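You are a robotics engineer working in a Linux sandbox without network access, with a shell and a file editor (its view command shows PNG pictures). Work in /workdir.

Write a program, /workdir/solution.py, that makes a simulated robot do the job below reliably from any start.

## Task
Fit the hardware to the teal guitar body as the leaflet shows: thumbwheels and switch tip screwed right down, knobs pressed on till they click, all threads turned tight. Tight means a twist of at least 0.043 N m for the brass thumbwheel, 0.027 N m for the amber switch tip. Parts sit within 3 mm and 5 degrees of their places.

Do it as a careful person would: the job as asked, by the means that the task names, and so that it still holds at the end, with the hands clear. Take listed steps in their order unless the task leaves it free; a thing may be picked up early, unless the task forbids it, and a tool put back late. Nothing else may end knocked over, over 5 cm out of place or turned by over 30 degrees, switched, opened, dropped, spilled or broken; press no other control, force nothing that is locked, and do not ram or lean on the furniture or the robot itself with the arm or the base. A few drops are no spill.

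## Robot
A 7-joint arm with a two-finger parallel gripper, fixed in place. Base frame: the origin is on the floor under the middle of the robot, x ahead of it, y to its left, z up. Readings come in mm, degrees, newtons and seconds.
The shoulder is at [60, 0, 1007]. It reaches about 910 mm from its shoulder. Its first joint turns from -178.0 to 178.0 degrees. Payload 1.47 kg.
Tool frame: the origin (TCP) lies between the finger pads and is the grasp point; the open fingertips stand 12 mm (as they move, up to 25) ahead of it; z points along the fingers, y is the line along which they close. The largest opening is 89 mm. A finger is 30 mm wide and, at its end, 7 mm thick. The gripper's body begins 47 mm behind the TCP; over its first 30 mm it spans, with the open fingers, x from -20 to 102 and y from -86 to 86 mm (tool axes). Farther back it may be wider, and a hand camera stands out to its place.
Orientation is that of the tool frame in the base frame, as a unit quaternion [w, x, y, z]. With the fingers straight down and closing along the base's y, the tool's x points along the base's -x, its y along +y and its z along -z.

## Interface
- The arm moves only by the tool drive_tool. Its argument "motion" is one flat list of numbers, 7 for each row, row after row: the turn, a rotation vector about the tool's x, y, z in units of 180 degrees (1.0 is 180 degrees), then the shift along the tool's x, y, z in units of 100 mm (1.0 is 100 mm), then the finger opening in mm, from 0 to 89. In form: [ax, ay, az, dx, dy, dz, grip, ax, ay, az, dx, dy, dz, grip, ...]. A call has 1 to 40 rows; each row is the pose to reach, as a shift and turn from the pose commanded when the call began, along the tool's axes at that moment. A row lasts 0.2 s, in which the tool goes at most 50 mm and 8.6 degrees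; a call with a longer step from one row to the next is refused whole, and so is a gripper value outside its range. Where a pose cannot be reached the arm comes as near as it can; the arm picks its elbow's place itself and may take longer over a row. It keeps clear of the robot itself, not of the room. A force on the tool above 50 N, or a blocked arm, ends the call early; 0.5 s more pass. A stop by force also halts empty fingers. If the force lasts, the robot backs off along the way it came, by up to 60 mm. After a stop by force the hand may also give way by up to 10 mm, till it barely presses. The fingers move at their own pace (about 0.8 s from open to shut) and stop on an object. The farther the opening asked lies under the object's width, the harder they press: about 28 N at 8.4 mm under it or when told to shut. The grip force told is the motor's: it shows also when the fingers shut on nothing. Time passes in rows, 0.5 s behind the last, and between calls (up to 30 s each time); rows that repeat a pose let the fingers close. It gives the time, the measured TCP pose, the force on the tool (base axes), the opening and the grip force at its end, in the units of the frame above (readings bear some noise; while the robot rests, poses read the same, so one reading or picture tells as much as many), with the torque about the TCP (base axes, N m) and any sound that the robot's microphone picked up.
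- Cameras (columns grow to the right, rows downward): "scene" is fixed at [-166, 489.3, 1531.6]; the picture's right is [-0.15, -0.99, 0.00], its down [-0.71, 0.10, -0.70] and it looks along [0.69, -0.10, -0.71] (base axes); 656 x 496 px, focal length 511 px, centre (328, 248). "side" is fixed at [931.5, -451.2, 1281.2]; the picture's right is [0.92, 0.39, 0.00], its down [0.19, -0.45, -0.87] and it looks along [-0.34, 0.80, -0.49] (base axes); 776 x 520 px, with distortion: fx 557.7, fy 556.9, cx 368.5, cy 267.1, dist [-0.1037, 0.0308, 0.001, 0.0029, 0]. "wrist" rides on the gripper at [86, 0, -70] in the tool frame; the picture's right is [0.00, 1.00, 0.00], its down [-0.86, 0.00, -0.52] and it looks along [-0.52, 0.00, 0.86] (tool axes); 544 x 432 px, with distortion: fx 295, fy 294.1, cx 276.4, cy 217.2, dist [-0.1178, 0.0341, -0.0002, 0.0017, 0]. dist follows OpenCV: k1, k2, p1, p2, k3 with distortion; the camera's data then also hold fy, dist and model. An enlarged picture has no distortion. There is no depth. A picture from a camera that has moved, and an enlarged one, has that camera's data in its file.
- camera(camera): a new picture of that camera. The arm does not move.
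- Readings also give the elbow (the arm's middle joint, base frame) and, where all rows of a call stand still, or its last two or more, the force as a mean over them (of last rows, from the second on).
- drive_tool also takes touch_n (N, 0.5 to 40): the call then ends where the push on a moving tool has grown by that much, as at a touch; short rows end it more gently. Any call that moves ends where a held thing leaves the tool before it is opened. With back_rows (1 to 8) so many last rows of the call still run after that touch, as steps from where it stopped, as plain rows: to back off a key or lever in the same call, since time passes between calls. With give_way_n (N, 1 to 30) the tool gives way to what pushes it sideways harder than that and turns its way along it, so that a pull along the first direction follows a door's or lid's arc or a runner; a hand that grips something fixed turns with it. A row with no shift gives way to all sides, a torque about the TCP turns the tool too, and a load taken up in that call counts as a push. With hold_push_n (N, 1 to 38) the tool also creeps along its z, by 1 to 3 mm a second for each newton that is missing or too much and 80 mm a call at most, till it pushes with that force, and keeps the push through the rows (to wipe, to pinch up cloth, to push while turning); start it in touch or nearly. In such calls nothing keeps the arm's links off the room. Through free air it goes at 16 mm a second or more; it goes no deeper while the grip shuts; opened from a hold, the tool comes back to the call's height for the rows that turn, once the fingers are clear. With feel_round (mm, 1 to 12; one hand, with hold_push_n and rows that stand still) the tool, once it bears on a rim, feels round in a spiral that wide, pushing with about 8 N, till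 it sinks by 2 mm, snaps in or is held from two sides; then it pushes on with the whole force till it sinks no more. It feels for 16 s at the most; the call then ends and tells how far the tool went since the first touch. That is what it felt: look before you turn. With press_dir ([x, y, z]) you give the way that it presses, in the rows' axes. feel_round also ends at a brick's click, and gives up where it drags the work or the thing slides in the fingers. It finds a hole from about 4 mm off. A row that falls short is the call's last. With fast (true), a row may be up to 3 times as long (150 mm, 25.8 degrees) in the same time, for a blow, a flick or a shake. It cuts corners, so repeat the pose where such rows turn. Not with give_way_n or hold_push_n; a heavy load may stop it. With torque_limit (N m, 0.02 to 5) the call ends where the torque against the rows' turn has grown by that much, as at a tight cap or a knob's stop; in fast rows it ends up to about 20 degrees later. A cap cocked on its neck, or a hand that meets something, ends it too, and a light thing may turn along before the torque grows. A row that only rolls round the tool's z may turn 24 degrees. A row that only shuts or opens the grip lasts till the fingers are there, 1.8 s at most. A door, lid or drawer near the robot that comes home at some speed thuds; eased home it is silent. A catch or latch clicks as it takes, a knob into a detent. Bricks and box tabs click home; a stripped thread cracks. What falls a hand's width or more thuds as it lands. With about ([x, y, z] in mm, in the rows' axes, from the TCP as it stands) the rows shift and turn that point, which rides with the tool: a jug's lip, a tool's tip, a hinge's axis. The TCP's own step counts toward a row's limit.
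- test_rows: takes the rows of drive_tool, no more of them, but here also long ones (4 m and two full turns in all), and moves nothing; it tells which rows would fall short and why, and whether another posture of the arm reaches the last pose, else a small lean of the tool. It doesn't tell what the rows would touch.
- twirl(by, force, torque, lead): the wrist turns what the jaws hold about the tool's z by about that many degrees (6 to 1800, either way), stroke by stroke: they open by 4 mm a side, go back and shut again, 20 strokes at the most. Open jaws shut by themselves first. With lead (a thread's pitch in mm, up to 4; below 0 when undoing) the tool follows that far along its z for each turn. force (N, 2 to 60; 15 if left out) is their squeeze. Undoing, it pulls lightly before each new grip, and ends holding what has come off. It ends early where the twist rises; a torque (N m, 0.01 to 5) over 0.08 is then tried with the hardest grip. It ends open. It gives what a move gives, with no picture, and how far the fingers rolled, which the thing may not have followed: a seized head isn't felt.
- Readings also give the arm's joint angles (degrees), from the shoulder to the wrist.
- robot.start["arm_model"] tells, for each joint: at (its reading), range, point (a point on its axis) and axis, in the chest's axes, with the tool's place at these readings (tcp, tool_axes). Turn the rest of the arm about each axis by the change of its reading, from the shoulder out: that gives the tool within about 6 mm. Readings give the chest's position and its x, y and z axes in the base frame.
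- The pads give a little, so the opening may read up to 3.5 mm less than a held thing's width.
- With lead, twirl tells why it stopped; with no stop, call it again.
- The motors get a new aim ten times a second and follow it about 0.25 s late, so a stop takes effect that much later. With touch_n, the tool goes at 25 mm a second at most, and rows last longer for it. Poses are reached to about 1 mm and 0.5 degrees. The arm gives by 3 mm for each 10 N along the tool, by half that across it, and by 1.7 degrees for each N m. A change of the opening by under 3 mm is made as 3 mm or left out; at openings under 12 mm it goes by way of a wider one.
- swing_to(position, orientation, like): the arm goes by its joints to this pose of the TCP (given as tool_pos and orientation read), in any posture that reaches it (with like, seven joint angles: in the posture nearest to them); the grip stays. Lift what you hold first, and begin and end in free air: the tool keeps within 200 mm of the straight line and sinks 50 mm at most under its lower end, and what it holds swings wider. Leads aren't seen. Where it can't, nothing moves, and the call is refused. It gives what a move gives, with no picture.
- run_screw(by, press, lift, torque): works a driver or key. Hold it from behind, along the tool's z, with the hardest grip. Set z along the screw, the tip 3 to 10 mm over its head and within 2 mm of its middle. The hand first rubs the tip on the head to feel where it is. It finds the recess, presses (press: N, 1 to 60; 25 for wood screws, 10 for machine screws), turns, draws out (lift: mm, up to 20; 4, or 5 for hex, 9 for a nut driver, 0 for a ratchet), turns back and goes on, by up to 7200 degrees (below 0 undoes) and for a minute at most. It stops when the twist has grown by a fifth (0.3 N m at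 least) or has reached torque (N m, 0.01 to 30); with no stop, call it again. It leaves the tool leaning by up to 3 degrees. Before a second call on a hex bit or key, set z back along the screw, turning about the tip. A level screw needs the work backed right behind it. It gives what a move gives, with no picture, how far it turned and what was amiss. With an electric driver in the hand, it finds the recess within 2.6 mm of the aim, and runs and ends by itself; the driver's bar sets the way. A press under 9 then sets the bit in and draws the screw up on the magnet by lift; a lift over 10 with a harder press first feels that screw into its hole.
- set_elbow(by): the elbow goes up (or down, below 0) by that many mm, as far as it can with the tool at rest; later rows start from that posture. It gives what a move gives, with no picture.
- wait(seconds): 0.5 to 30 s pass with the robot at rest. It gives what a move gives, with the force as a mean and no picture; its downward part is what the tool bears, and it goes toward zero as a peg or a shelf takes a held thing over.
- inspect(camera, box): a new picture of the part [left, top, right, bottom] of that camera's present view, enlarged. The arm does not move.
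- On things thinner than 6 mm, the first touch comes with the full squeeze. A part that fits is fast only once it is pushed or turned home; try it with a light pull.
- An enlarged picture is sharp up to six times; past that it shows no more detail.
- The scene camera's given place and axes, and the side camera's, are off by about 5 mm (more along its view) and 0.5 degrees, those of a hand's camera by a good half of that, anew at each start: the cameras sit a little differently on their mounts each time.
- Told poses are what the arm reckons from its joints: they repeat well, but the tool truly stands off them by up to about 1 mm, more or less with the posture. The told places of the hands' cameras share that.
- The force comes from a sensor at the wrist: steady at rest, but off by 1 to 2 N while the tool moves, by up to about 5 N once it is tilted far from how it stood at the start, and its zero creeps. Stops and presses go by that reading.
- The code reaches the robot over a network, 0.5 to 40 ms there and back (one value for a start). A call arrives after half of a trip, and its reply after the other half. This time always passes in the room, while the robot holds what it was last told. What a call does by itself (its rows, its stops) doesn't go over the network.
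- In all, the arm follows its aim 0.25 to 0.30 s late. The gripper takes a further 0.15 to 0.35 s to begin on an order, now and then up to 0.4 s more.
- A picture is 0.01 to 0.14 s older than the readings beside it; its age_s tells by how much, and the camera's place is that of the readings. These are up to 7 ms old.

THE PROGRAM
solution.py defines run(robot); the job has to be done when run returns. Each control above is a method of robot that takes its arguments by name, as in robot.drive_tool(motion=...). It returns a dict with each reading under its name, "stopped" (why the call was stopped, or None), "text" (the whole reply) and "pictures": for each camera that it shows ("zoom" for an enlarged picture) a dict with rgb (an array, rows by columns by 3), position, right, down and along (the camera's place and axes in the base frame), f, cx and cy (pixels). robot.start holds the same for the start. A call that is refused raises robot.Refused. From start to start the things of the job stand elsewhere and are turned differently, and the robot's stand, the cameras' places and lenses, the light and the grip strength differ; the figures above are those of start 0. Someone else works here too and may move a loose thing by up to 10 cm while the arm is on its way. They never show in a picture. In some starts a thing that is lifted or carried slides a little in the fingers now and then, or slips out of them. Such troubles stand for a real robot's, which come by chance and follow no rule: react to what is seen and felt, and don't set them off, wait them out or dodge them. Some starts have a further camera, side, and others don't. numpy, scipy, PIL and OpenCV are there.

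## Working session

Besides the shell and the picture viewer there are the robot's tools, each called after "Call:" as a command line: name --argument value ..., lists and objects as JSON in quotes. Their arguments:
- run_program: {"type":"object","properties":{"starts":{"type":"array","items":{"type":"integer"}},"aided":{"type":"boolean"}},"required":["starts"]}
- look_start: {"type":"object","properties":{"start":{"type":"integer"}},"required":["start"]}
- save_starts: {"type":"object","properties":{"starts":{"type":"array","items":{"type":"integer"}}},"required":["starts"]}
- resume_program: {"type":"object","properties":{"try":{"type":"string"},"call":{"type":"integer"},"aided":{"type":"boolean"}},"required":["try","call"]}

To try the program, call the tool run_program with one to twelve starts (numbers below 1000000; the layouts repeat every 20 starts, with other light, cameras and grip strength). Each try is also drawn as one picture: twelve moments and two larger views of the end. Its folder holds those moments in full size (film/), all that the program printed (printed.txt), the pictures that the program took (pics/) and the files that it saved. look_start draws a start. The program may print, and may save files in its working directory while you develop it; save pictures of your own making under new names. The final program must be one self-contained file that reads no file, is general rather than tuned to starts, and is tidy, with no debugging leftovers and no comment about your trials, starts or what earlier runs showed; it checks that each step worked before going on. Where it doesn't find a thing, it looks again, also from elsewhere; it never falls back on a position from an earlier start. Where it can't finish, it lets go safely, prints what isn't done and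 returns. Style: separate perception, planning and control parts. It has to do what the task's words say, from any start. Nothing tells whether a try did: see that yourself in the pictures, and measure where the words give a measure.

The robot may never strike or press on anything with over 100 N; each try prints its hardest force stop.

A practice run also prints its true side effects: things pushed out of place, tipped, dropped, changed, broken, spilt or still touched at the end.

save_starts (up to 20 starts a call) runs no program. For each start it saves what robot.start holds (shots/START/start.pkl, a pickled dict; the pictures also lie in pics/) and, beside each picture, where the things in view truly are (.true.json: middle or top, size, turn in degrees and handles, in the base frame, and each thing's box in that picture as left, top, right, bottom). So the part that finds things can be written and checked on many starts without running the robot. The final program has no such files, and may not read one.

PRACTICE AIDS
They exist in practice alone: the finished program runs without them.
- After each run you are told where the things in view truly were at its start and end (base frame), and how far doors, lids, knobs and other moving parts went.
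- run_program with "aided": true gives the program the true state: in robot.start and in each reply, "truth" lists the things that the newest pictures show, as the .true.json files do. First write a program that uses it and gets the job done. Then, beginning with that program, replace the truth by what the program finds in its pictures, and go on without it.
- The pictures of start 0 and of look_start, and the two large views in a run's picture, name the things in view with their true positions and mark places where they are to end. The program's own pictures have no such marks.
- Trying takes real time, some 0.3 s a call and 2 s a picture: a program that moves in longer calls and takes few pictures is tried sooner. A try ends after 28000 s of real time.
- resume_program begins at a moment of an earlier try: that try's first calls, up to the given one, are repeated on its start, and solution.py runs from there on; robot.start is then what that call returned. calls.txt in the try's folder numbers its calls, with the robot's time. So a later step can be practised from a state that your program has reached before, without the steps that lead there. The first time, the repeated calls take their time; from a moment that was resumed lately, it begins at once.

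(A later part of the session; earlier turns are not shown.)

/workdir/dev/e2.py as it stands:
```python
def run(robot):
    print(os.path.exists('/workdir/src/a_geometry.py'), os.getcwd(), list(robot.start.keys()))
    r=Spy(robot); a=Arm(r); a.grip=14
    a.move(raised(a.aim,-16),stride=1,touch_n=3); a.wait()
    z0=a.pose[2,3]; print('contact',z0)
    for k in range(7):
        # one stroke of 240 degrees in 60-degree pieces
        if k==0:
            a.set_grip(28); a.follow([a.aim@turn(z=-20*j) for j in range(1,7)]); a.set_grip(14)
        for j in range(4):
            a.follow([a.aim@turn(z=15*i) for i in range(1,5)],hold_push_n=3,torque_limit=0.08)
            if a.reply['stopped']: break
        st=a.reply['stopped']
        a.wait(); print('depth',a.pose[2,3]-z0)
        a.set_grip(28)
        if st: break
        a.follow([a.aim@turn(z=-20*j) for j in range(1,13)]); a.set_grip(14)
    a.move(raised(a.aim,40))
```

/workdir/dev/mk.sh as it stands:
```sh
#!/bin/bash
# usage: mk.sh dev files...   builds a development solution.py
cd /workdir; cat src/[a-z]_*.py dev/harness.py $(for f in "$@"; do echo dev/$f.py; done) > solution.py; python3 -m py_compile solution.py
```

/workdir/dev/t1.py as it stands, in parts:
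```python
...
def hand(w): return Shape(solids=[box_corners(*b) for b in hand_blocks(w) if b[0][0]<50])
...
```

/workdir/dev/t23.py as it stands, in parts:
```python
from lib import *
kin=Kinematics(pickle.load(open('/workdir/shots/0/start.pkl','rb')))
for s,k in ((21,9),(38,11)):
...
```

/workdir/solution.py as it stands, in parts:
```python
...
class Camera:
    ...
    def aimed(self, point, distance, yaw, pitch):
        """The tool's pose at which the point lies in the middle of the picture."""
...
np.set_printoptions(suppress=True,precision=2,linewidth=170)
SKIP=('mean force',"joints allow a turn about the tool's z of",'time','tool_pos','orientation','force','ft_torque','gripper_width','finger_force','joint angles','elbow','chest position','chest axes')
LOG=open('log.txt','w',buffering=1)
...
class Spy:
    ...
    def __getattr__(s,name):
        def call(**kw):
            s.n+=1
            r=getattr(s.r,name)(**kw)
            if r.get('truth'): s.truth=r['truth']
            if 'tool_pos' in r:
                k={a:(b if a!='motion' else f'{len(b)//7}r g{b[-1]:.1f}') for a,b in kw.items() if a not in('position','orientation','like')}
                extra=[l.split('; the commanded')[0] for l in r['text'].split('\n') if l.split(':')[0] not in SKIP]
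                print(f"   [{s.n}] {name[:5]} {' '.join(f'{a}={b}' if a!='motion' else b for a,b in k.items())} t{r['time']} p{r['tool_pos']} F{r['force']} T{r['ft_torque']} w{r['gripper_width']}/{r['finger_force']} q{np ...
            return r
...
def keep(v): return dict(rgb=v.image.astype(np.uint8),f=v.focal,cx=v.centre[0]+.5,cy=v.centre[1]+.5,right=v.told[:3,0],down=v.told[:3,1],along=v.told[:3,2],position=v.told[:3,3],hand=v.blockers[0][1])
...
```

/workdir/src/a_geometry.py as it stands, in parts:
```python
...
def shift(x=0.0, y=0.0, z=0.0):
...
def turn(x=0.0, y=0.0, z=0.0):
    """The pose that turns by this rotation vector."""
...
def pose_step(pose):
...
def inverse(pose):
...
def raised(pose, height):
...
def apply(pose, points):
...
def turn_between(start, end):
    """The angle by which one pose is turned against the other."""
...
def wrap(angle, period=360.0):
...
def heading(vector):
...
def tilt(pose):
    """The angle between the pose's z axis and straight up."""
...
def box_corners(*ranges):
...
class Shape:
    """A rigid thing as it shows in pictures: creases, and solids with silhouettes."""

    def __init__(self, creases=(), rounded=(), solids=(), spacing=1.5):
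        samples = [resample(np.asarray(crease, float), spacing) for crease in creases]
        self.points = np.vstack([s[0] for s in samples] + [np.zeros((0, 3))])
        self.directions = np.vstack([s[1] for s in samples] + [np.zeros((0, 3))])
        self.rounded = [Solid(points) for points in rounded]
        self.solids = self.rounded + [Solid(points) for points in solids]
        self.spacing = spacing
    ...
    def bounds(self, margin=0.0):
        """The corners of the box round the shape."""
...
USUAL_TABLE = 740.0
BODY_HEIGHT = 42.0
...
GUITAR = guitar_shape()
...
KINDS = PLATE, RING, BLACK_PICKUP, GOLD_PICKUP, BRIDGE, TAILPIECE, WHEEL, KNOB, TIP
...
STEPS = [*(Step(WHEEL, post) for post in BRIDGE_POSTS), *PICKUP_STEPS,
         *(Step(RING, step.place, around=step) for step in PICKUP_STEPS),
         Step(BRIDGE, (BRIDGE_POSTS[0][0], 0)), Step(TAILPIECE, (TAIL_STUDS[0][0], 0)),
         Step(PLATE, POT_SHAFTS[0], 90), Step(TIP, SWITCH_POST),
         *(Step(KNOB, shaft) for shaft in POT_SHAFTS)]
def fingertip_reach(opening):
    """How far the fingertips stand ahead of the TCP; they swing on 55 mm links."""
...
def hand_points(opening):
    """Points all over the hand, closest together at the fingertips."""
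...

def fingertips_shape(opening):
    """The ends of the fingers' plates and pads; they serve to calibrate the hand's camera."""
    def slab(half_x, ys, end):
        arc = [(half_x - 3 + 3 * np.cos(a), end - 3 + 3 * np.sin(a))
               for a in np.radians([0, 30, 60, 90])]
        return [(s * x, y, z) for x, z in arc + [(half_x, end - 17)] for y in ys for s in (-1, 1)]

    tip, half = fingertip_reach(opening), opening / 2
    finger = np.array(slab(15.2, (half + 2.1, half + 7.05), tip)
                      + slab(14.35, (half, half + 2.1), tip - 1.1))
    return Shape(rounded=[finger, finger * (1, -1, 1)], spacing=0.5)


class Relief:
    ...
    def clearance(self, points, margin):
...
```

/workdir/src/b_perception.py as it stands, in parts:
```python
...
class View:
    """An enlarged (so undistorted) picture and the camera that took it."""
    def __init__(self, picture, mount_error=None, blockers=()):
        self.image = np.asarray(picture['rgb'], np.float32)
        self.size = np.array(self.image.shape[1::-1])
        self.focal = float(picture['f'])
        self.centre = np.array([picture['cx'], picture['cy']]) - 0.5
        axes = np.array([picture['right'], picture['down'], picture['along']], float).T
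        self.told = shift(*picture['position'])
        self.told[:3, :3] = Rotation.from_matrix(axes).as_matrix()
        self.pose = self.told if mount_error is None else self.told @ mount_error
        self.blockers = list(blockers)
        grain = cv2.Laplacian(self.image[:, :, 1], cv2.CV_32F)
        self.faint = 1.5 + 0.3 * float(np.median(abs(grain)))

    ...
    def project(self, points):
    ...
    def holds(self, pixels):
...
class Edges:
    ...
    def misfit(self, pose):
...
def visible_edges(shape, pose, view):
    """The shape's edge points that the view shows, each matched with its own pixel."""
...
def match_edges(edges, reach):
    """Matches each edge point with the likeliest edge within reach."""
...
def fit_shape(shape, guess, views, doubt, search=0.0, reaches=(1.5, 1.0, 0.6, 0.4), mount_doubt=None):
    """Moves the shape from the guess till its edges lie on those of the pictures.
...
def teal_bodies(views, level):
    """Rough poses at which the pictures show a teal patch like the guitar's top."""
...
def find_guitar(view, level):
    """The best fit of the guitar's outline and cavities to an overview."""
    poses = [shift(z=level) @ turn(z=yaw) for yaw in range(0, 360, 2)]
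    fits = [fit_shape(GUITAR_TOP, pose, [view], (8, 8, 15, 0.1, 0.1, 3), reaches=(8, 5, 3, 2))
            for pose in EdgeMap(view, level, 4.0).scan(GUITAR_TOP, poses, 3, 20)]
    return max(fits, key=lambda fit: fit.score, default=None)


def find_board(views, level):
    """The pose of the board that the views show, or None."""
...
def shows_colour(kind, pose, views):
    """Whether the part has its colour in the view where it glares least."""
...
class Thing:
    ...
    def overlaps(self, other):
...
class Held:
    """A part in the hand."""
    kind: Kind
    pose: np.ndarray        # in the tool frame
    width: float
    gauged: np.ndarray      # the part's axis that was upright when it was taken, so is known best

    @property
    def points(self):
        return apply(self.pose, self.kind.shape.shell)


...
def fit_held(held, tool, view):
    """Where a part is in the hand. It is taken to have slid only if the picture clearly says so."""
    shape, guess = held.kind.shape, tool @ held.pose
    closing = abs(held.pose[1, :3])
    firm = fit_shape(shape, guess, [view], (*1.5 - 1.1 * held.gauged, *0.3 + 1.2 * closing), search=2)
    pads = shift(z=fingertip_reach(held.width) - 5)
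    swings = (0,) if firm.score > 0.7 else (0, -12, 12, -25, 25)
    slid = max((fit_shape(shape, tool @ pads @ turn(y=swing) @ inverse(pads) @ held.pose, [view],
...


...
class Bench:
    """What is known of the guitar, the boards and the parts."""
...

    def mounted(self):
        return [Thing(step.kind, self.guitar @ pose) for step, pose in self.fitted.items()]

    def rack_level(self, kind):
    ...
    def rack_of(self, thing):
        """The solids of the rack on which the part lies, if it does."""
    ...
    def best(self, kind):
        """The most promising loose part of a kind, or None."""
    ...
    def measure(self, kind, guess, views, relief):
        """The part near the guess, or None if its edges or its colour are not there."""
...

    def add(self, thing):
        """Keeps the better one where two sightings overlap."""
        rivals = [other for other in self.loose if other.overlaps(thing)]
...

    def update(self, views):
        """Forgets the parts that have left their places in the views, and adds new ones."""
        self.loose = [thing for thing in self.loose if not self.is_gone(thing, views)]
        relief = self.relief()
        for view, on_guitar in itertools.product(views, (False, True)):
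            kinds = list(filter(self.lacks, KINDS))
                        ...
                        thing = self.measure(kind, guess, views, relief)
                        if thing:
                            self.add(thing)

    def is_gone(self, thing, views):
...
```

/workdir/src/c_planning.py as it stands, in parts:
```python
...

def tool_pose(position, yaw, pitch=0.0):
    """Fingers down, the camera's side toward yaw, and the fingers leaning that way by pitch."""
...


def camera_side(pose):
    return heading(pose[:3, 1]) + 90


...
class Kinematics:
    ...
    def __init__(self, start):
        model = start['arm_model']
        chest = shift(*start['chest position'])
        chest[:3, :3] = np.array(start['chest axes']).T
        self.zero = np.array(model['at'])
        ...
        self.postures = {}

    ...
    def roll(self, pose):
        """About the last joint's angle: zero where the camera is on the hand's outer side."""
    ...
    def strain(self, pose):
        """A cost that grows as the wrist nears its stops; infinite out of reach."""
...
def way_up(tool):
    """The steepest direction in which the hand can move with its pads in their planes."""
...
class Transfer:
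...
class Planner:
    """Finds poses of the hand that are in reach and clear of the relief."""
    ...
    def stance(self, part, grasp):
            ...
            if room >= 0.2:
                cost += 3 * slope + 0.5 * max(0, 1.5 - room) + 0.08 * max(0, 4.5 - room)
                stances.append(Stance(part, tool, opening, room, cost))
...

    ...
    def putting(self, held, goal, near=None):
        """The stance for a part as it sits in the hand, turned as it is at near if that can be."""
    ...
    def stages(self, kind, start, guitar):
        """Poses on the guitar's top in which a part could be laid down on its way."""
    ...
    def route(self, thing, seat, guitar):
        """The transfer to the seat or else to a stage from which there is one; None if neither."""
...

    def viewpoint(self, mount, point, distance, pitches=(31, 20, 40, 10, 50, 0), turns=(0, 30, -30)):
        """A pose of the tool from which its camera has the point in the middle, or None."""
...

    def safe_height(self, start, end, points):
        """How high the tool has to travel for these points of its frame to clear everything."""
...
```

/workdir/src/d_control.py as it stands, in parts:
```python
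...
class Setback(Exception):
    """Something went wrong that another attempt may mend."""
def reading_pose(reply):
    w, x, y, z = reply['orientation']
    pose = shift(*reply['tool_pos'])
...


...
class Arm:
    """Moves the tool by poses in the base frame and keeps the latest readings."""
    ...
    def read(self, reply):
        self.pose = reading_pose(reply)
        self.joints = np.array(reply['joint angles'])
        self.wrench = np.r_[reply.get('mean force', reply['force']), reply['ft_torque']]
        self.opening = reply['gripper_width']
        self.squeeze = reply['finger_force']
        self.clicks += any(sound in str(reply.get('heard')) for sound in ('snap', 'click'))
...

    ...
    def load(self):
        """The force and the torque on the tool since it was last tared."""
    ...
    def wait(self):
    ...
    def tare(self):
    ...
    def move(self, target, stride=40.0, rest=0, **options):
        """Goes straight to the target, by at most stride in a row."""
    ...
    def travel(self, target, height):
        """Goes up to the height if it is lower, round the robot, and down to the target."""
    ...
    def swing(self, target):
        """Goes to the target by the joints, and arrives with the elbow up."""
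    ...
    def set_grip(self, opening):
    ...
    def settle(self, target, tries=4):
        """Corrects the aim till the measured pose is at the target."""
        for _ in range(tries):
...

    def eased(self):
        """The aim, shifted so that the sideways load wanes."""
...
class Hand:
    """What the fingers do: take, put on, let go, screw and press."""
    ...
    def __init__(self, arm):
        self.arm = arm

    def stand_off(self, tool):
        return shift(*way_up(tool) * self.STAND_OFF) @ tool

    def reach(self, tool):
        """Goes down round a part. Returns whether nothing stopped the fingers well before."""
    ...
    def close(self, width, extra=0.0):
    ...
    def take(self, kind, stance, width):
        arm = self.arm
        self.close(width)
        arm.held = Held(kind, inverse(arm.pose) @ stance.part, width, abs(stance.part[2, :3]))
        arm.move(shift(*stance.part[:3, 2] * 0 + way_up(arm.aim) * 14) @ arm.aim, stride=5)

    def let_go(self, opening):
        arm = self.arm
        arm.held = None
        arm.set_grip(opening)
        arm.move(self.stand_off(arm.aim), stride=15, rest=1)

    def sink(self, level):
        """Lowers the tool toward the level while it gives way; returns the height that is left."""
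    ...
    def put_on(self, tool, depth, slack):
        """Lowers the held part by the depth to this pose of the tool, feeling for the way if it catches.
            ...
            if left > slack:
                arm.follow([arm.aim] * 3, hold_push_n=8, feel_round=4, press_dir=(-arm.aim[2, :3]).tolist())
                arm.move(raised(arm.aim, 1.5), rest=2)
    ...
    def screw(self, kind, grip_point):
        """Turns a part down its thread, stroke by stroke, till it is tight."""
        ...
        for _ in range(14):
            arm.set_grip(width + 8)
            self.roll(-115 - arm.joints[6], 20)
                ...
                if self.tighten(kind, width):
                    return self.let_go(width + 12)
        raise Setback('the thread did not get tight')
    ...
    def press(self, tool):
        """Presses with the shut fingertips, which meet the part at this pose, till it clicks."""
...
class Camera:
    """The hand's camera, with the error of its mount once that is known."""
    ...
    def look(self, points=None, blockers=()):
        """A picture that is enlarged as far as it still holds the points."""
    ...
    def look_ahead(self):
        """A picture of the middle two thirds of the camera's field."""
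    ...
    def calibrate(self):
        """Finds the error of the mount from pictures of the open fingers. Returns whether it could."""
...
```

```bash
cd /workdir && cat > src/e_job.py <<'E'


# =============================================================================
# The job
# =============================================================================

class Job:
    ATTEMPTS = 10
    HOVER = 32.0    # how high over the guitar's top a part is held to be looked at
    BOARD_SPOTS = ((345, -55), (345, 55)), ((-315, 55), (-315, -55))
    SEARCH_SPOTS = ((-110, -40), (90, 0), *BOARD_SPOTS[0], *BOARD_SPOTS[1], (-480, 0), (500, 0),
                    (-330, 220), (-330, -200), (350, 220), (350, -200), (50, -200), (50, 190))

    def __init__(self, robot):
        self.robot = robot
        self.arm = Arm(robot)
        self.kinematics = self.arm.kinematics
        self.hand = Hand(self.arm)
        self.camera = Camera(self.arm)
        self.bench = None
        self.done = set()
        self.bumps = []     # where the fingers met something on their way to the present part
        self.slant = 0      # changes after each setback, so that things are seen from elsewhere

    # ---- moving and looking

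    def planner(self, without=None):
        """A planner for the bench as it is, but for the part that is to be taken."""
        bench = self.bench
        relief = bench.relief([thing for thing in bench.loose if thing is not without])
        if without:
            relief.add(bench.rack_of(without) + self.bumps)
        return Planner(self.kinematics, relief)

    def go(self, target):
        arm = self.arm
        points = [hand_points(round(arm.opening)), hand_points(round(arm.grip))]
        points += [arm.held.points] if arm.held else []
        arm.travel(target, self.planner().safe_height(arm.aim, target, np.vstack(points)))

    def face(self, point, distance, yaw=None):
        """Brings the open hand's camera over the point. Returns whether the arm can."""
        pose = self.planner().viewpoint(self.camera.mount, point, distance, yaw, self.slant)
        if pose is not None:
            self.arm.grip = 89.0
            self.go(pose)
        return pose is not None

    def look_at(self, shape, pose, margin, without=None):
        """A close picture of a thing, in which the other parts count as being in the way."""
        bench, arm = self.bench, self.arm
        others = bench.mounted(without) + ([arm.held.thing(arm.pose)] if arm.held else [])
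        return self.camera.look(apply(pose, shape.bounds(margin)),
                                [(thing.kind.shape, thing.pose) for thing in others])

    # ---- finding the guitar and the parts

    def guitar_spots(self):
        """Where the fixed cameras show something teal, and then all round the robot."""
        level = USUAL_TABLE + BODY_HEIGHT
        for name in [name for name in ('scene', 'side') if name in self.robot.start['pictures']]:
            picture = self.robot.camera(camera=name)['pictures'][name]
            yield from (pose[:3, 3] for pose in teal_bodies([View(picture)], level))
        for bearing in (0, 35, -35, 70, -70):
            yield apply(turn(z=bearing), (500, 0, level))

    def locate_guitar(self):
        """The guitar's pose, from an overview and then from close by."""
        arm = self.arm
        for spot in self.guitar_spots():
            pose = self.camera.aimed(spot, 380, self.kinematics.bearing(spot), 28)
            if self.kinematics.strain(pose) == np.inf:
                continue
            arm.move(raised(arm.aim, max(0, spot[2] + 200 - arm.aim[2, 3])))
            arm.swing(pose)
            arm.wait()
            rough = find_guitar(self.camera.look(), spot[2])
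            log('overview', rough and (pose_step(rough.pose), rough.score)) #dev
            if rough and rough.score > 0.5:
                fit = self.measure_guitar(rough.pose)
                if fit.score > 0.45:
                    return fit.pose
        raise Setback('the guitar is not to be seen')

    def measure_guitar(self, guess):
        arm, camera = self.arm, self.camera
        arm.travel(tool_pose(apply(guess, (-60, 10, 90)), heading(guess[:3, 1]), 10), 0)
        if not self.bench and not camera.calibrate():
            arm.move(arm.aim @ turn(z=20), rest=1)
            camera.calibrate()
        blockers = [(step.kind.shape, guess @ pose) for step, pose in self.bench.fitted.items()
                    ] if self.bench else []
        blockers += [(arm.held.kind.shape, arm.pose @ arm.held.pose)] if arm.held else []
        views = [camera.look(apply(guess, box_corners(*ranges, (0, 20))), blockers)
                 for ranges in (((-140, 110), (-115, 50)), ((-115, 25), (-50, 50)))]
        fit = fit_shape(GUITAR, guess, views, (5, 5, 8, 0.03, 0.03, 2), search=10)
        log('guitar', pose_step(fit.pose), fit.score) #dev
        return fit

    def survey(self):
        """Finds the two boards and the parts on them."""
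        bench, pairs = self.bench, []
        for spots in self.BOARD_SPOTS:
            views = [self.camera.look_ahead() for spot in spots if self.face(
                apply(bench.guitar, (*spot, -BODY_HEIGHT)), 280, heading(bench.guitar[:3, 1]))]
            board = find_board(views, bench.table)
            bench.boards += [] if board is None else [board]
            pairs += [views] if views else []
        for views in pairs:
            bench.update(views)
        log('survey', len(bench.boards), bench) #dev

    def look_round(self, point):
        if self.face(point, 260):
            self.bench.update([self.camera.look_ahead()])
            log('round', point, self.bench) #dev

    def examine(self, thing):
        """Looks at a part from close by. Returns it as measured, with the picture, or None."""
        bench, found, view = self.bench, None, None
        if self.face(thing.middle, 220):
            view = self.look_at(thing.kind.shape, thing.pose, 10)
            found = bench.measure(thing.kind, thing.pose, [view], bench.relief())
        bench.loose.remove(thing)
        log('examine', thing, found) #dev
        show('examine', [view] if view else [], found) #dev
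        if found and found.score > 0.55:
            bench.loose = [other for other in bench.loose if not other.overlaps(found)]
        else:
            found = None
            bench.refuted.append(thing)
        if view:
            bench.update([self.camera.look_ahead()], keep=found)
        return found and (found, view)

    def find(self, kind):
        """A loose part of this kind that has just been seen from close by, with that picture."""
        bench = self.bench
        for spot in (*self.SEARCH_SPOTS, None):
            while bench.best(kind):
                sighting = self.examine(bench.best(kind))
                if sighting:
                    return sighting
            if spot:
                self.look_round(apply(bench.guitar, (*spot, -BODY_HEIGHT / 2)))
        bench.refuted.clear()
        raise Setback(f'no {kind.name} is to be seen')

    # ---- taking and putting

    def plan(self, thing, step):
        guitar = self.bench.guitar
        transfer = self.planner(thing).route(thing, guitar @ step.seat(step.kind.rest), guitar)
        if not transfer:
            self.bumps.clear()
            raise Setback(f'the fingers cannot get at the {thing.kind.name}')
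        log('plan', transfer) #dev
        return transfer

    def stand_over(self, stance):
        self.arm.grip = self.hand.clear = stance.opening
        self.go(self.hand.stand_off(stance.tool))

    def pick(self, step):
        """Takes a part for the step, and returns the transfer that is planned for it."""
        bench, kind = self.bench, step.kind
        seen, first_view = self.find(kind)
        self.stand_over(self.plan(seen, step).take)
        view = self.look_at(kind.shape, seen.pose, 10)
        thing = bench.measure(kind, seen.pose, [first_view, view], bench.relief())
        log('measured', thing) #dev
        show('take', [first_view, view], thing) #dev
        if not thing or thing.score < 0.6 * seen.score:
            raise Setback(f'the {kind.name} is no longer where it was')
        bench.loose[bench.loose.index(seen)] = thing
        transfer = self.plan(thing, step)
        self.stand_over(transfer.take)
        if not self.hand.reach(transfer.take.tool):
            self.bumps += [apply(self.arm.pose, solid.points) for solid in fingertip_soles(self.arm.opening)]
            raise Setback(f'the fingers met something beside the {kind.name}')
        bench.loose.remove(thing)
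        self.hand.take(kind, transfer.take, transfer.grasp.width)
        bench.obstacles += bench.rack_of(thing)
        self.bumps.clear()
        return transfer

    def lay_down(self, stance):
        arm = self.arm
        self.go(raised(stance.tool, 12))
        self.hand.clear = stance.opening
        arm.tare()
        self.hand.sink(stance.tool[2, 3] - 8)
        self.bench.add(arm.held.thing(arm.pose))
        self.hand.let_go()

    def put_aside(self):
        """Lays the held part on a free spot of the guitar's top."""
        planner, held = self.planner(), self.arm.held
        part = self.arm.pose @ held.pose
        stances = (planner.putting(held, raised(stage, height)) for height in (0, 6, 12)
                   for stage in planner.stages(held.kind, part, self.bench.guitar))
        self.lay_down(next(filter(None, stances), held.origin))

    def hover(self, stance):
        """Holds the part over its place, a little aside so that the camera sees both."""
        tool = raised(stance.tool, self.bench.guitar[2, 3] + self.HOVER - stance.part[2, 3])
        aside = apply(turn(z=camera_side(tool)), (-12 - 20 * max(0, tool[2, 0]), 0, 0))
        tool = shift(*aside) @ tool
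        points = np.vstack([hand_points(round(self.arm.opening)), self.arm.held.points])
        self.go(raised(tool, max(0, 5 - self.planner().relief.clearance(apply(tool, points), 4))))

    def measure_grip(self):
        arm, held = self.arm, self.arm.held
        view = self.camera.look(apply(arm.pose @ held.pose, held.kind.shape.bounds(7)))
        fit = fit_held(held, arm.pose, view)
        show('held', [view], Thing(held.kind, fit.pose)) #dev
        if fit.score < 0.35:
            raise Setback(f'the {held.kind.name} does not sit in the fingers as it should')
        held.pose = inverse(arm.pose) @ fit.pose

    def measure_seat(self, step):
        """Where the step's part comes to rest; None if the guitar is not where it was."""
        bench, seat = self.bench, step.seat(step.kind.rest)
        view = self.look_at(step.kind.shape, bench.guitar @ seat, 18, step.around)
        if step.around:
            shape, guess = step.around.kind.shape, bench.guitar @ bench.fitted[step.around]
        else:
            shape, guess = GUITAR, bench.guitar
        fit = fit_shape(shape, guess, [view], (2, 2, 0.2, 0.02, 0.02, 1.0 if step.around else 0.3), search=4)
        log('seat', pose_step(inverse(guess) @ fit.pose), fit.score) #dev
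        show('seat', [view], (shape, fit.pose)) #dev
        if fit.score < 0.4:
            return None
        if step.around:
            return raised(fit.pose, step.kind.rest - step.around.kind.home)
        bench.guitar = fit.pose
        return fit.pose @ seat

    def put(self, step, stance):
        """Carries the held part to its place, puts it on and lets go."""
        arm, bench, kind = self.arm, self.bench, step.kind
        for _ in range(4):
            self.hover(stance)
            self.measure_grip()
            seat = self.measure_seat(step)
            lost = seat is None
            if lost:
                bench.guitar = self.locate_guitar()
                seat = bench.guitar @ step.seat(kind.rest)
            planned, stance = stance, self.planner().putting(arm.held, seat, stance.part)
            if not stance:
                break
            if lost or turn_between(planned.tool, stance.tool) > 20:
                continue
            self.hand.clear = stance.opening
            tool = raised(stance.tool, seat[2, 3] - stance.part[2, 3])
            if self.hand.put_on(tool, kind.entry - kind.rest, stance.part[2, 3] - seat[2, 3] + 1.0):
                return self.hand.let_go()
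        raise Setback(f'the {kind.name} did not go onto its place')

    def check_seat(self, step, height):
        """Looks whether the step's part sits in its place, no higher than about this."""
        bench, kind = self.bench, step.kind
        guess = bench.guitar @ step.seat(height)
        view = self.look_at(kind.shape, guess, 10, step)
        thing = bench.measure_mounted(step, guess, view)
        log('check', thing and (pose_step(inverse(guess) @ thing.pose), thing.score)) #dev
        show('check', [view], thing) #dev
        return thing

    def is_seated(self, step, height, facing=True):
        """Whether the step's part is in its place; in doubt it is looked at from elsewhere."""
        bench = self.bench
        place = bench.guitar @ step.seat(height)
        thing = self.check_seat(step, height) if facing else None
        if not (thing and bench.sits(step, thing, height)):
            thing = self.face(place[:3, 3], 170) and self.check_seat(step, height)
        if thing and bench.sits(step, thing, height):
            bench.fitted[step] = bench.snug(step, thing)
            return True
        bench.fitted.pop(step, None)
        if thing:
            bench.add(thing)
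        return False

    def fasten(self, step):
        arm, bench, kind = self.arm, self.bench, step.kind
        bearing = self.kinematics.bearing(apply(bench.guitar, (*step.place, 0)))
        if kind.twist:
            width = kind.holds[0].width
            fingertips = kind.home + min(3, kind.shape.high[2] - 5.5)
            point = apply(bench.guitar, (*step.place, fingertips + fingertip_reach(width)))
            arm.grip = self.hand.clear = width + 10
            self.go(tool_pose(point + (0, 0, 25), bearing + 100))
            self.hand.screw(kind, point)
        if kind.clicks and arm.clicks == self.clicks:
            top = kind.rest + kind.shape.high[2] + fingertip_reach(0)
            tool = tool_pose(apply(bench.guitar, (*step.place, top)), bearing)
            arm.grip = self.hand.clear = 0.0
            self.go(raised(tool, 15))
            if not self.hand.press(tool):
                raise Setback(f'the {kind.name} did not click')
        if (kind.twist or kind.clicks) and not self.is_seated(step, kind.home, facing=bool(kind.twist)):
            raise Setback(f'the {kind.name} is not right down')

    # ---- the steps

    def recover(self, step):
        """Frees the hand, and looks where the part has got to."""
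        arm, bench = self.arm, self.bench
        self.slant += 1
        if arm.held:
            return self.put_aside()
        point = np.r_[arm.pose[:2, 3], bench.guitar[2, 3] - BODY_HEIGHT / 2]
        self.hand.let_go()
        place = apply(bench.guitar, (*step.place, 0))
        if np.hypot(*(point - place)[:2]) > 60 or not self.is_seated(step, step.kind.rest, facing=False):
            self.look_round(point)

    def do(self, step):
        """Does a step of the leaflet, and tries again after each setback."""
        troubled, self.clicks = False, self.arm.clicks
        for _ in range(self.ATTEMPTS):
            log('=====', step.kind.name, step.place) #dev
            try:
                if troubled:
                    self.recover(step)
                    troubled = False
                if step not in self.bench.fitted:
                    transfer = self.pick(step)
                    if transfer.staged:
                        self.lay_down(transfer.put)
                        continue
                    self.put(step, transfer.put)
                    if not self.is_seated(step, step.kind.rest):
                        raise Setback(f'the {step.kind.name} does not sit in its place')
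                self.fasten(step)
                self.done.add(step)
                self.slant = 0
                return
            except (Setback, self.robot.Refused) as setback:
                print(f'Trying again: {setback}.')
                troubled = True
        raise Setback(f'the {step.kind.name} could not be fitted')

    def work(self):
        self.bench = Bench(self.locate_guitar())
        self.survey()
        for step in STEPS:
            self.do(step)

    def withdraw(self):
        """Lays down what the hand holds, and takes the hand clear of the work."""
        arm = self.arm
        if arm.held:
            self.put_aside()
        elif arm.squeeze > 3:
            self.hand.let_go()
        arm.move(raised(arm.aim, max(0, USUAL_TABLE + 220 - arm.aim[2, 3])), rest=1)


def run(robot):
    job = Job(robot)
    for task in (job.work, job.withdraw):
        try:
            task()
        except (Setback, robot.Refused) as setback:
            print(f'Stopped: {setback}.')
    missing = [step.kind.name for step in STEPS if step not in job.done]
    print('Not done: ' + ', '.join(missing) + '.' if missing else 'All the hardware is fitted.')
E
python3 - <<'E'
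p='src/b_perception.py'; s=open(p).read()
s=s.replace('''    def mounted(self):
        return [Thing(step.kind, self.guitar @ pose) for step, pose in self.fitted.items()]
''','''    def mounted(self, without=None):
        return [Thing(step.kind, self.guitar @ pose) for step, pose in self.fitted.items()
                if step is not without]
''')
s=s.replace('''    def add(self, thing):
        """Keeps''','''    def measure_mounted(self, step, guess, view):
        """The step's part at or just over its place, or None."""
        kind = step.kind
        play = 0.3 if kind.round else 0.7
        fit = fit_shape(kind.shape, guess, [view], (play, play, 4, 2, 2, play), search=6)
        good = fit.score > 0.45 and shows_colour(kind, fit.pose, [view])
        return Thing(kind, fit.pose, fit.score) if good else None

    def sits(self, step, thing, height):
        """Whether the part is at the step's place, level, and no higher than about this."""
        pose = inverse(self.guitar @ step.seat(height)) @ thing.pose
        lean = 4 if step.kind.round else 2
        return np.hypot(*pose[:2, 3]) < 2 and pose[2, 3] < 1.6 and tilt(pose) < lean

    def snug(self, step, thing):
        """The pose in the guitar's frame in which the seated part ends."""
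        pose = inverse(self.guitar) @ thing.pose
        return shift(*pose[:2, 3], step.kind.home) @ turn(z=heading(pose[:3, 0]))

    def add(self, thing):
        """Keeps''')
s=s.replace('''    def update(self, views):
        """Forgets the parts that have left their places in the views, and adds new ones."""
        self.loose = [thing for thing in self.loose if not self.is_gone(thing, views)]
        relief = self.relief()
''','''    def update(self, views, keep=None):
        """Forgets the parts that have left their places in the views, and adds new ones.

        keep is a part that was measured from close by; no other sighting displaces it.
        """
        self.loose = [thing for thing in self.loose if not self.is_gone(thing, views)]
        self.loose += [keep] if keep else []
        relief = self.relief()
''')
s=s.replace('''                        if thing:
                            self.add(thing)
''','''                        if thing and not (keep and keep.overlaps(thing)):
                            self.add(thing)
''')
s=s.replace('''    gauged: np.ndarray      # the part's axis that was upright when it was taken, so is known best

''','''    origin: 'Stance'        # how it was taken

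    def thing(self, tool):
        return Thing(self.kind, tool @ self.pose)

''')
s=s.replace('''    closing = abs(held.pose[1, :3])
''','''    closing, upright = abs(held.pose[1, :3]), abs(held.origin.part[2, :3])
''').replace('1.1 * held.gauged','1.1 * upright')
open(p,'w').write(s)

p='src/d_control.py'; s=open(p).read()
s=s.replace('''        self.arm = arm

    def stand_off''','''        self.arm = arm
        self.clear = 89.0   # how far the fingers have room to open

    def stand_off''')
s=s.replace('''width, abs(stance.part[2, :3]))
        arm.move(shift(*stance.part[:3, 2] * 0 + way_up(arm.aim) * 14) @ arm.aim, stride=5)''','''width, stance)
        arm.move(shift(*way_up(arm.aim) * 14) @ arm.aim, stride=5)''')
s=s.replace('''    def let_go(self, opening):
        arm = self.arm
        arm.held = None
        arm.set_grip(opening)''','''    def let_go(self):
        arm = self.arm
        arm.held = None
        arm.set_grip(self.clear)''')
s=s.replace("return self.let_go(width + 12)","return self.let_go()")
s=s.replace("arm.set_grip(width + 8)","arm.set_grip(self.clear)")
s=s.replace('''            self.close(width)
            if not self.roll(100''','''            self.close(width)
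            grip_point = grip_point + (arm.eased() - arm.aim)[:3, 3]
            if not self.roll(100''')
open(p,'w').write(s)

p='src/a_geometry.py'; s=open(p).read()
s=s.replace('''def fingertips_shape(opening):''','''def fingertip_soles(opening):
    """The end faces of the two fingers, a little proud."""
    end, half = fingertip_reach(opening) - 0.5, opening / 2
    return [box_corners((-15, 15), (s * (half + 1), s * (half + 7)), (end,)) for s in (-1, 1)]


def fingertips_shape(opening):''')
open(p,'w').write(s)
p='src/e_job.py'; s=open(p).read()
s=s.replace("[apply(self.arm.pose, solid.points) for solid in fingertip_soles(self.arm.opening)]","[apply(self.arm.pose, sole) for sole in fingertip_soles(self.arm.opening)]")
open(p,'w').write(s)

p='src/c_planning.py'; s=open(p).read()
a=s.index('    def viewpoint'); b=s.index('    def safe_height')
s=s[:a]+'''    def viewpoint(self, mount, point, distance, yaw=None, slant=0):
        """A pose of the tool from which its camera has the point in the middle, or None.

        The camera's side is toward yaw if that can be. Each slant gives another direction of view.
        """
        bearing = self.kinematics.bearing(point)
        yaws = [bearing + turned for turned in np.roll((0, 35, -35), -slant)]
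        pitches = np.roll((31, 20, 40, 10, 50, 0), -slant)
        choices = [] if yaw is None or abs(wrap(yaw - bearing)) > 70 else [(yaw, 24), (yaw, 31)]
        for yaw, pitch in choices + list(itertools.product(yaws, pitches)):
            pose = tool_pose((0, 0, 0), yaw, pitch)
            pose = shift(*point - apply(pose @ mount, (0, 0, distance))) @ pose
            pose = raised(pose, max(0, 15 - self.relief.clearance(apply(pose, hand_points(89)), 3)))
            if self.kinematics.strain(pose) < np.inf:
                return pose
        return None

'''+s[b:]
s=s.replace('''                cost += 3 * slope + 0.5''','''                cost += 3 * max(0, -0.2 - tool[2, 0])    # the camera would see things edge-on
                cost += 3 * slope + 0.5''')
open(p,'w').write(s)
E
cat > dev/harness.py <<'E'


# ---------------- development harness (not part of the final program)
import pickle, time, sys, os, traceback
np.set_printoptions(suppress=True,precision=2,linewidth=170)
SKIP=('mean force',"joints allow a turn about the tool's z of",'time','tool_pos','orientation','force','ft_torque','gripper_width','finger_force','joint angles','elbow','chest position','chest axes')
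LOG=open('log.txt','w',buffering=1)
_print=print
def log(*a): _print(*a,file=LOG)
def print(*a): _print(*a); log('!!!',*a)
class Spy:
    def __init__(s,robot): s.r=robot; s.start=robot.start; s.Refused=robot.Refused; s.n=0; s.truth=robot.start.get('truth')
    def __getattr__(s,name):
        def call(**kw):
            s.n+=1
            r=getattr(s.r,name)(**kw)
            if r.get('truth'): s.truth=r['truth']
            if 'tool_pos' in r and name not in('inspect','camera'):
                k={a:(b if a!='motion' else f'{len(b)//7}r g{b[-1]:.1f}') for a,b in kw.items() if a not in('position','orientation','like','press_dir','seconds')}
                extra=[l.split('; the commanded')[0].replace('the force on the tool changed by as much as was asked','touch') for l in r['text'].split('\n') if l.split(':')[0] not in SKIP]
                log(f"   [{s.n}] {name[:5]} {' '.join(f'{a}={round(b,2)}' if a!='motion' else b for a,b in k.items())} t{r['time']} p{r['tool_pos']} F{r['force']} T{r['ft_torque'][2]} w{r['gripper_width']}/{r['finger_force']} q{np.round(r['joint angles']).astype(int).tolist()}".replace(', ',','),extra or '')
            return r
        return call
def overlay(view,items):
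    im=view.image[:,:,::-1].astype(np.uint8).copy()
    for shape,pose in items:
        m=visible_edges(shape,pose,view)
        if m is None: continue
        m=match_edges(m,0.5)
        ok=m.found&(abs(m.misfit(pose))<0.5+0.2*m.scale)
        for u,o in zip(view.project(apply(pose,m.points)),ok):
            cv2.circle(im,(int(u[0]*16),int(u[1]*16)),14,(255,0,255) if o else (255,255,0),-1,cv2.LINE_AA,4)
    return im
SPY=[None]; JOB=[None]
def show(tag,views,item):
    items=[] if not item else [(item.kind.shape,item.pose)] if isinstance(item,Thing) else [item]
    for k,v in enumerate(views): cv2.imwrite(f'o{SPY[0].n:04d}_{tag}{k}.jpg',overlay(v,items),[1,90])
def _thing(t):
    G=JOB[0].bench.guitar; m=apply(inverse(G),t.middle); s=f"{t.kind.name.split()[-1][:5]}{t.kind.colour[0]*('pickup'==t.kind.name.split()[-1])}({m[0]:.1f},{m[1]:.1f},{m[2]:.1f} t{tilt(t.pose):.0f} s{t.score:.2f})"
    return s
Thing.__repr__=_thing
Bench.__repr__=lambda b:' '.join(map(repr,b.loose))
def _transfer(r):
    kin=JOB[0].kinematics; lo=apply(r.grasp.tool,box_corners((-15,15),(0,),(fingertip_reach(r.grasp.width),)))[:,2].min()
    return f"{'STAGED '*r.staged}w{r.grasp.width:.0f} f{lo:.1f} c{r.cost:.1f} o{r.take.opening}/{r.put.opening} p{np.degrees(np.arcsin(r.take.tool[2,0])):.0f}/{np.degrees(np.arcsin(r.put.tool[2,0])):.0f} r{kin.roll(r.take.tool):.0f}/{kin.roll(r.put.tool):.0f} at {r.take.tool[:3,3]}"
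Transfer.__repr__=_transfer
_init=Job.__init__
def _job_init(self,robot): _init(self,robot); JOB[0]=self
Job.__init__=_job_init
_do=Job.do
def _job_do(self,step):
    b=self.bench
    pickle.dump(dict(n=SPY[0].n,G=b.guitar,boards=b.boards,obst=b.obstacles,loose=[(KINDS.index(t.kind),t.pose,t.score) for t in b.loose],fitted={STEPS.index(s):p for s,p in b.fitted.items()},error=self.camera.error,aim=self.arm.aim,grip=self.arm.grip),open(f'state{STEPS.index(step)}.pkl','wb'))
    log('STATE',STEPS.index(step),'call',SPY[0].n,'cpu',round(time.process_time()))
    return _do(self,step)
Job.do=_job_do
_run=run
def run(robot):
    SPY[0]=Spy(robot)
    try: _run(SPY[0])
    except Exception: print(traceback.format_exc())
    log('cpu',round(time.process_time()))
def resume(robot,path,steps):
    r=SPY[0]=Spy(robot); d=pickle.load(open(path,'rb')); r.n=d['n']-1
    r.start=dict(r.start); r.start['pictures']=dict(r.start.get('pictures') or {},**r.camera(camera='wrist')['pictures'])
    r.start.setdefault('arm_model',pickle.load(open('/workdir/shots/0/start.pkl','rb'))['arm_model']); r.start['pictures'].setdefault('scene',None)
    j=Job(r); b=j.bench=Bench(d['G']); b.boards=d['boards']; b.obstacles=d['obst']; b.loose=[Thing(KINDS[k],p,s) for k,p,s in d['loose']]; b.fitted={STEPS[k]:p for k,p in d['fitted'].items()}
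    j.camera.error=d['error']; j.arm.aim=d['aim']; j.arm.grip=d['grip']; j.done=set(b.fitted)
    try:
        for k in steps: j.do(STEPS[k])
    except Exception: print(traceback.format_exc())
    return j
E
dev/mk.sh && python3 -m pyflakes solution.py 2>/dev/null | head
```

```text
(no output)
```

Call:
run_program --starts '[4]' --aided true

```text
start 4: the program ran to its end; ended at 0 s after 1 calls; force stops 0; side effects: none; picture: runs/018_start4/film.png
truly, at the start (base frame, mm): teal guitar body middle [421.0, -123.0, 773.0], turned -88.0 degrees; black bridge pickup middle [490.0, -410.0, 761.0], turned -90.0 degrees; cream pickup ring middle [370.0, -410.0, 752.0], turned -90.0 degrees; gold neck pickup middle [536.0, -487.0, 761.0], turned 63.0 degrees; cream pickup ring middle [311.0, -531.0, 750.0], turned -47.0 degrees; six-saddle bridge middle [478.0, 219.0, 755.0], turned 3.0 degrees; black tailpiece middle [524.0, 222.0, 754.0], turned 3.0 degrees; white control plate middle [332.0, 212.0, 757.0], turned -87.0 degrees; brass thumbwheel middle [432.0, 257.0, 757.0], turned -87.0 degrees; black dome knob middle [383.0, 269.0, 757.0], turned -87.0 degrees; brass thumbwheel middle [436.0, 177.0, 757.0], turned -87.0 degrees; black dome knob middle [386.0, 215.0, 757.0], turned -87.0 degrees; amber switch tip middle [389.0, 160.0, 757.0], turned -87.0 degrees; guitar hardware leaflet middle [794.0, -158.0, 873.0], turned -84.0 degrees; pickup board middle [430.0, -450.0, 744.0], turned -90.0 degrees
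truly, at the end (base frame, mm): teal guitar body middle [421.0, -123.0, 773.0], turned -88.0 degrees; black bridge pickup middle [490.0, -410.0, 761.0], turned -90.0 degrees; cream pickup ring middle [370.0, -410.0, 752.0], turned -90.0 degrees; gold neck pickup middle [536.0, -487.0, 761.0], turned 63.0 degrees; cream pickup ring middle [311.0, -531.0, 750.0], turned -47.0 degrees; six-saddle bridge middle [478.0, 219.0, 755.0], turned 3.0 degrees; black tailpiece middle [524.0, 222.0, 754.0], turned 3.0 degrees; white control plate middle [332.0, 212.0, 757.0], turned -87.0 degrees; brass thumbwheel middle [432.0, 257.0, 757.0], turned -87.0 degrees; black dome knob middle [383.0, 269.0, 757.0], turned -87.0 degrees; brass thumbwheel middle [436.0, 177.0, 757.0], turned -87.0 degrees; black dome knob middle [386.0, 215.0, 757.0], turned -87.0 degrees; amber switch tip middle [389.0, 160.0, 757.0], turned -87.0 degrees; guitar hardware leaflet middle [794.0, -158.0, 873.0], turned -84.0 degrees; pickup board middle [430.0, -450.0, 744.0], turned -90.0 degrees
Traceback (most recent call last):
  File "solution.py", line 2078, in run
    try: _run(SPY[0])
         ~~~~^^^^^^^^
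  File "solution.py", line 2014, in run
    task()
    ~~~~^^
  File "solution.py", line 1995, in work
    self.bench = Bench(self.locate_guitar())
                       ~~~~~~~~~~~~~~~~~~^^
  File "solution.py", line 1719, in locate_guitar
    pose = self.camera.aimed(spot, 380, self.kinematics.bearing(spot), 28)
           ^^^^^^^^^^^^^^^^^
AttributeError: 'Camera' object has no attribute 'aimed'
```

```bash
cd /workdir && python3 - <<'E'
p='src/c_planning.py'; s=open(p).read()
s=s.replace('''def camera_side(pose):''','''def aimed_pose(mount, point, distance, yaw, pitch):
    """The tool's pose at which a camera on this mount has the point in the middle of its picture."""
    pose = tool_pose((0, 0, 0), yaw, pitch)
    return shift(*point - apply(pose @ mount, (0, 0, distance))) @ pose


def camera_side(pose):''')
s=s.replace('''            pose = tool_pose((0, 0, 0), yaw, pitch)
            pose = shift(*point - apply(pose @ mount, (0, 0, distance))) @ pose
''','''            pose = aimed_pose(mount, point, distance, yaw, pitch)
''')
open(p,'w').write(s)
p='src/e_job.py'; s=open(p).read()
s=s.replace("self.camera.aimed(spot, 380,","aimed_pose(self.camera.mount, spot, 380,")
open(p,'w').write(s)
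E
dev/mk.sh
```

```text
(no output)
```

Call:
run_program --starts '[4]' --aided true

```text
start 4: the program ran to its end; ended at 1020 s after 517 calls; force stops 0; side effects: none; picture: runs/019_start4/film.png
truly, at the start (base frame, mm): teal guitar body middle [421.0, -123.0, 773.0], turned -88.0 degrees; black bridge pickup middle [490.0, -410.0, 761.0], turned -90.0 degrees; cream pickup ring middle [370.0, -410.0, 752.0], turned -90.0 degrees; gold neck pickup middle [536.0, -487.0, 761.0], turned 63.0 degrees; cream pickup ring middle [311.0, -531.0, 750.0], turned -47.0 degrees; six-saddle bridge middle [478.0, 219.0, 755.0], turned 3.0 degrees; black tailpiece middle [524.0, 222.0, 754.0], turned 3.0 degrees; white control plate middle [332.0, 212.0, 757.0], turned -87.0 degrees; brass thumbwheel middle [432.0, 257.0, 757.0], turned -87.0 degrees; black dome knob middle [383.0, 269.0, 757.0], turned -87.0 degrees; brass thumbwheel middle [436.0, 177.0, 757.0], turned -87.0 degrees; black dome knob middle [386.0, 215.0, 757.0], turned -87.0 degrees; amber switch tip middle [389.0, 160.0, 757.0], turned -87.0 degrees; guitar hardware leaflet middle [794.0, -158.0, 873.0], turned -84.0 degrees; pickup board middle [430.0, -450.0, 744.0], turned -90.0 degrees
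truly, at the end (base frame, mm): teal guitar body middle [420.0, -124.0, 773.0], turned -88.0 degrees; black bridge pickup middle [420.0, -110.0, 783.0], turned -88.0 degrees; cream pickup ring middle [370.0, -410.0, 752.0], turned -90.0 degrees; gold neck pickup middle [422.0, -195.0, 783.0], turned 91.0 degrees; cream pickup ring middle [310.0, -531.0, 750.0], turned -47.0 degrees; six-saddle bridge middle [478.0, 219.0, 755.0], turned 3.0 degrees; black tailpiece middle [524.0, 222.0, 754.0], turned 3.0 degrees; white control plate middle [332.0, 212.0, 757.0], turned -87.0 degrees; brass thumbwheel middle [381.0, -59.0, 789.0], turned -125.0 degrees; black dome knob middle [383.0, 269.0, 757.0], turned -87.0 degrees; brass thumbwheel middle [455.0, -56.0, 789.0], turned -140.0 degrees; black dome knob middle [386.0, 215.0, 757.0], turned -87.0 degrees; amber switch tip middle [389.0, 160.0, 757.0], turned -87.0 degrees; pickup board middle [430.0, -450.0, 744.0], turned -90.0 degrees; green t-shirt middle [916.0, -497.0, 774.0], its own corners (two of the hem, then the upper outer ends) [[847.0, -497.0, 742.0], [904.0, -498.0, 741.0], [944.0, -591.0, 741.0], [857.0, -415.0, 745.0]], the middle of its top edge [1007.0, -503.0, 741.0], 21% lying open
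Trying again: the black pickup is no longer where it was.
Trying again: the part slipped out of the fingers.
Trying again: the gold pickup does not sit in its place.
Trying again: no gold pickup is to be seen.
Trying again: the arm did not get where it was sent.
Trying again: the arm did not get where it was sent.
Trying again: the arm did not get where it was sent.
Trying again: no gold pickup is to be seen.
Trying again: no gold pickup is to be seen.
Trying again: no gold pickup is to be seen.
Trying again: the arm did not get where it was sent.
Stopped: the gold pickup could not be fitted.
Not done: gold pickup, pickup ring, pickup ring, bridge, tailpiece, control plate, switch tip, knob, knob.
```

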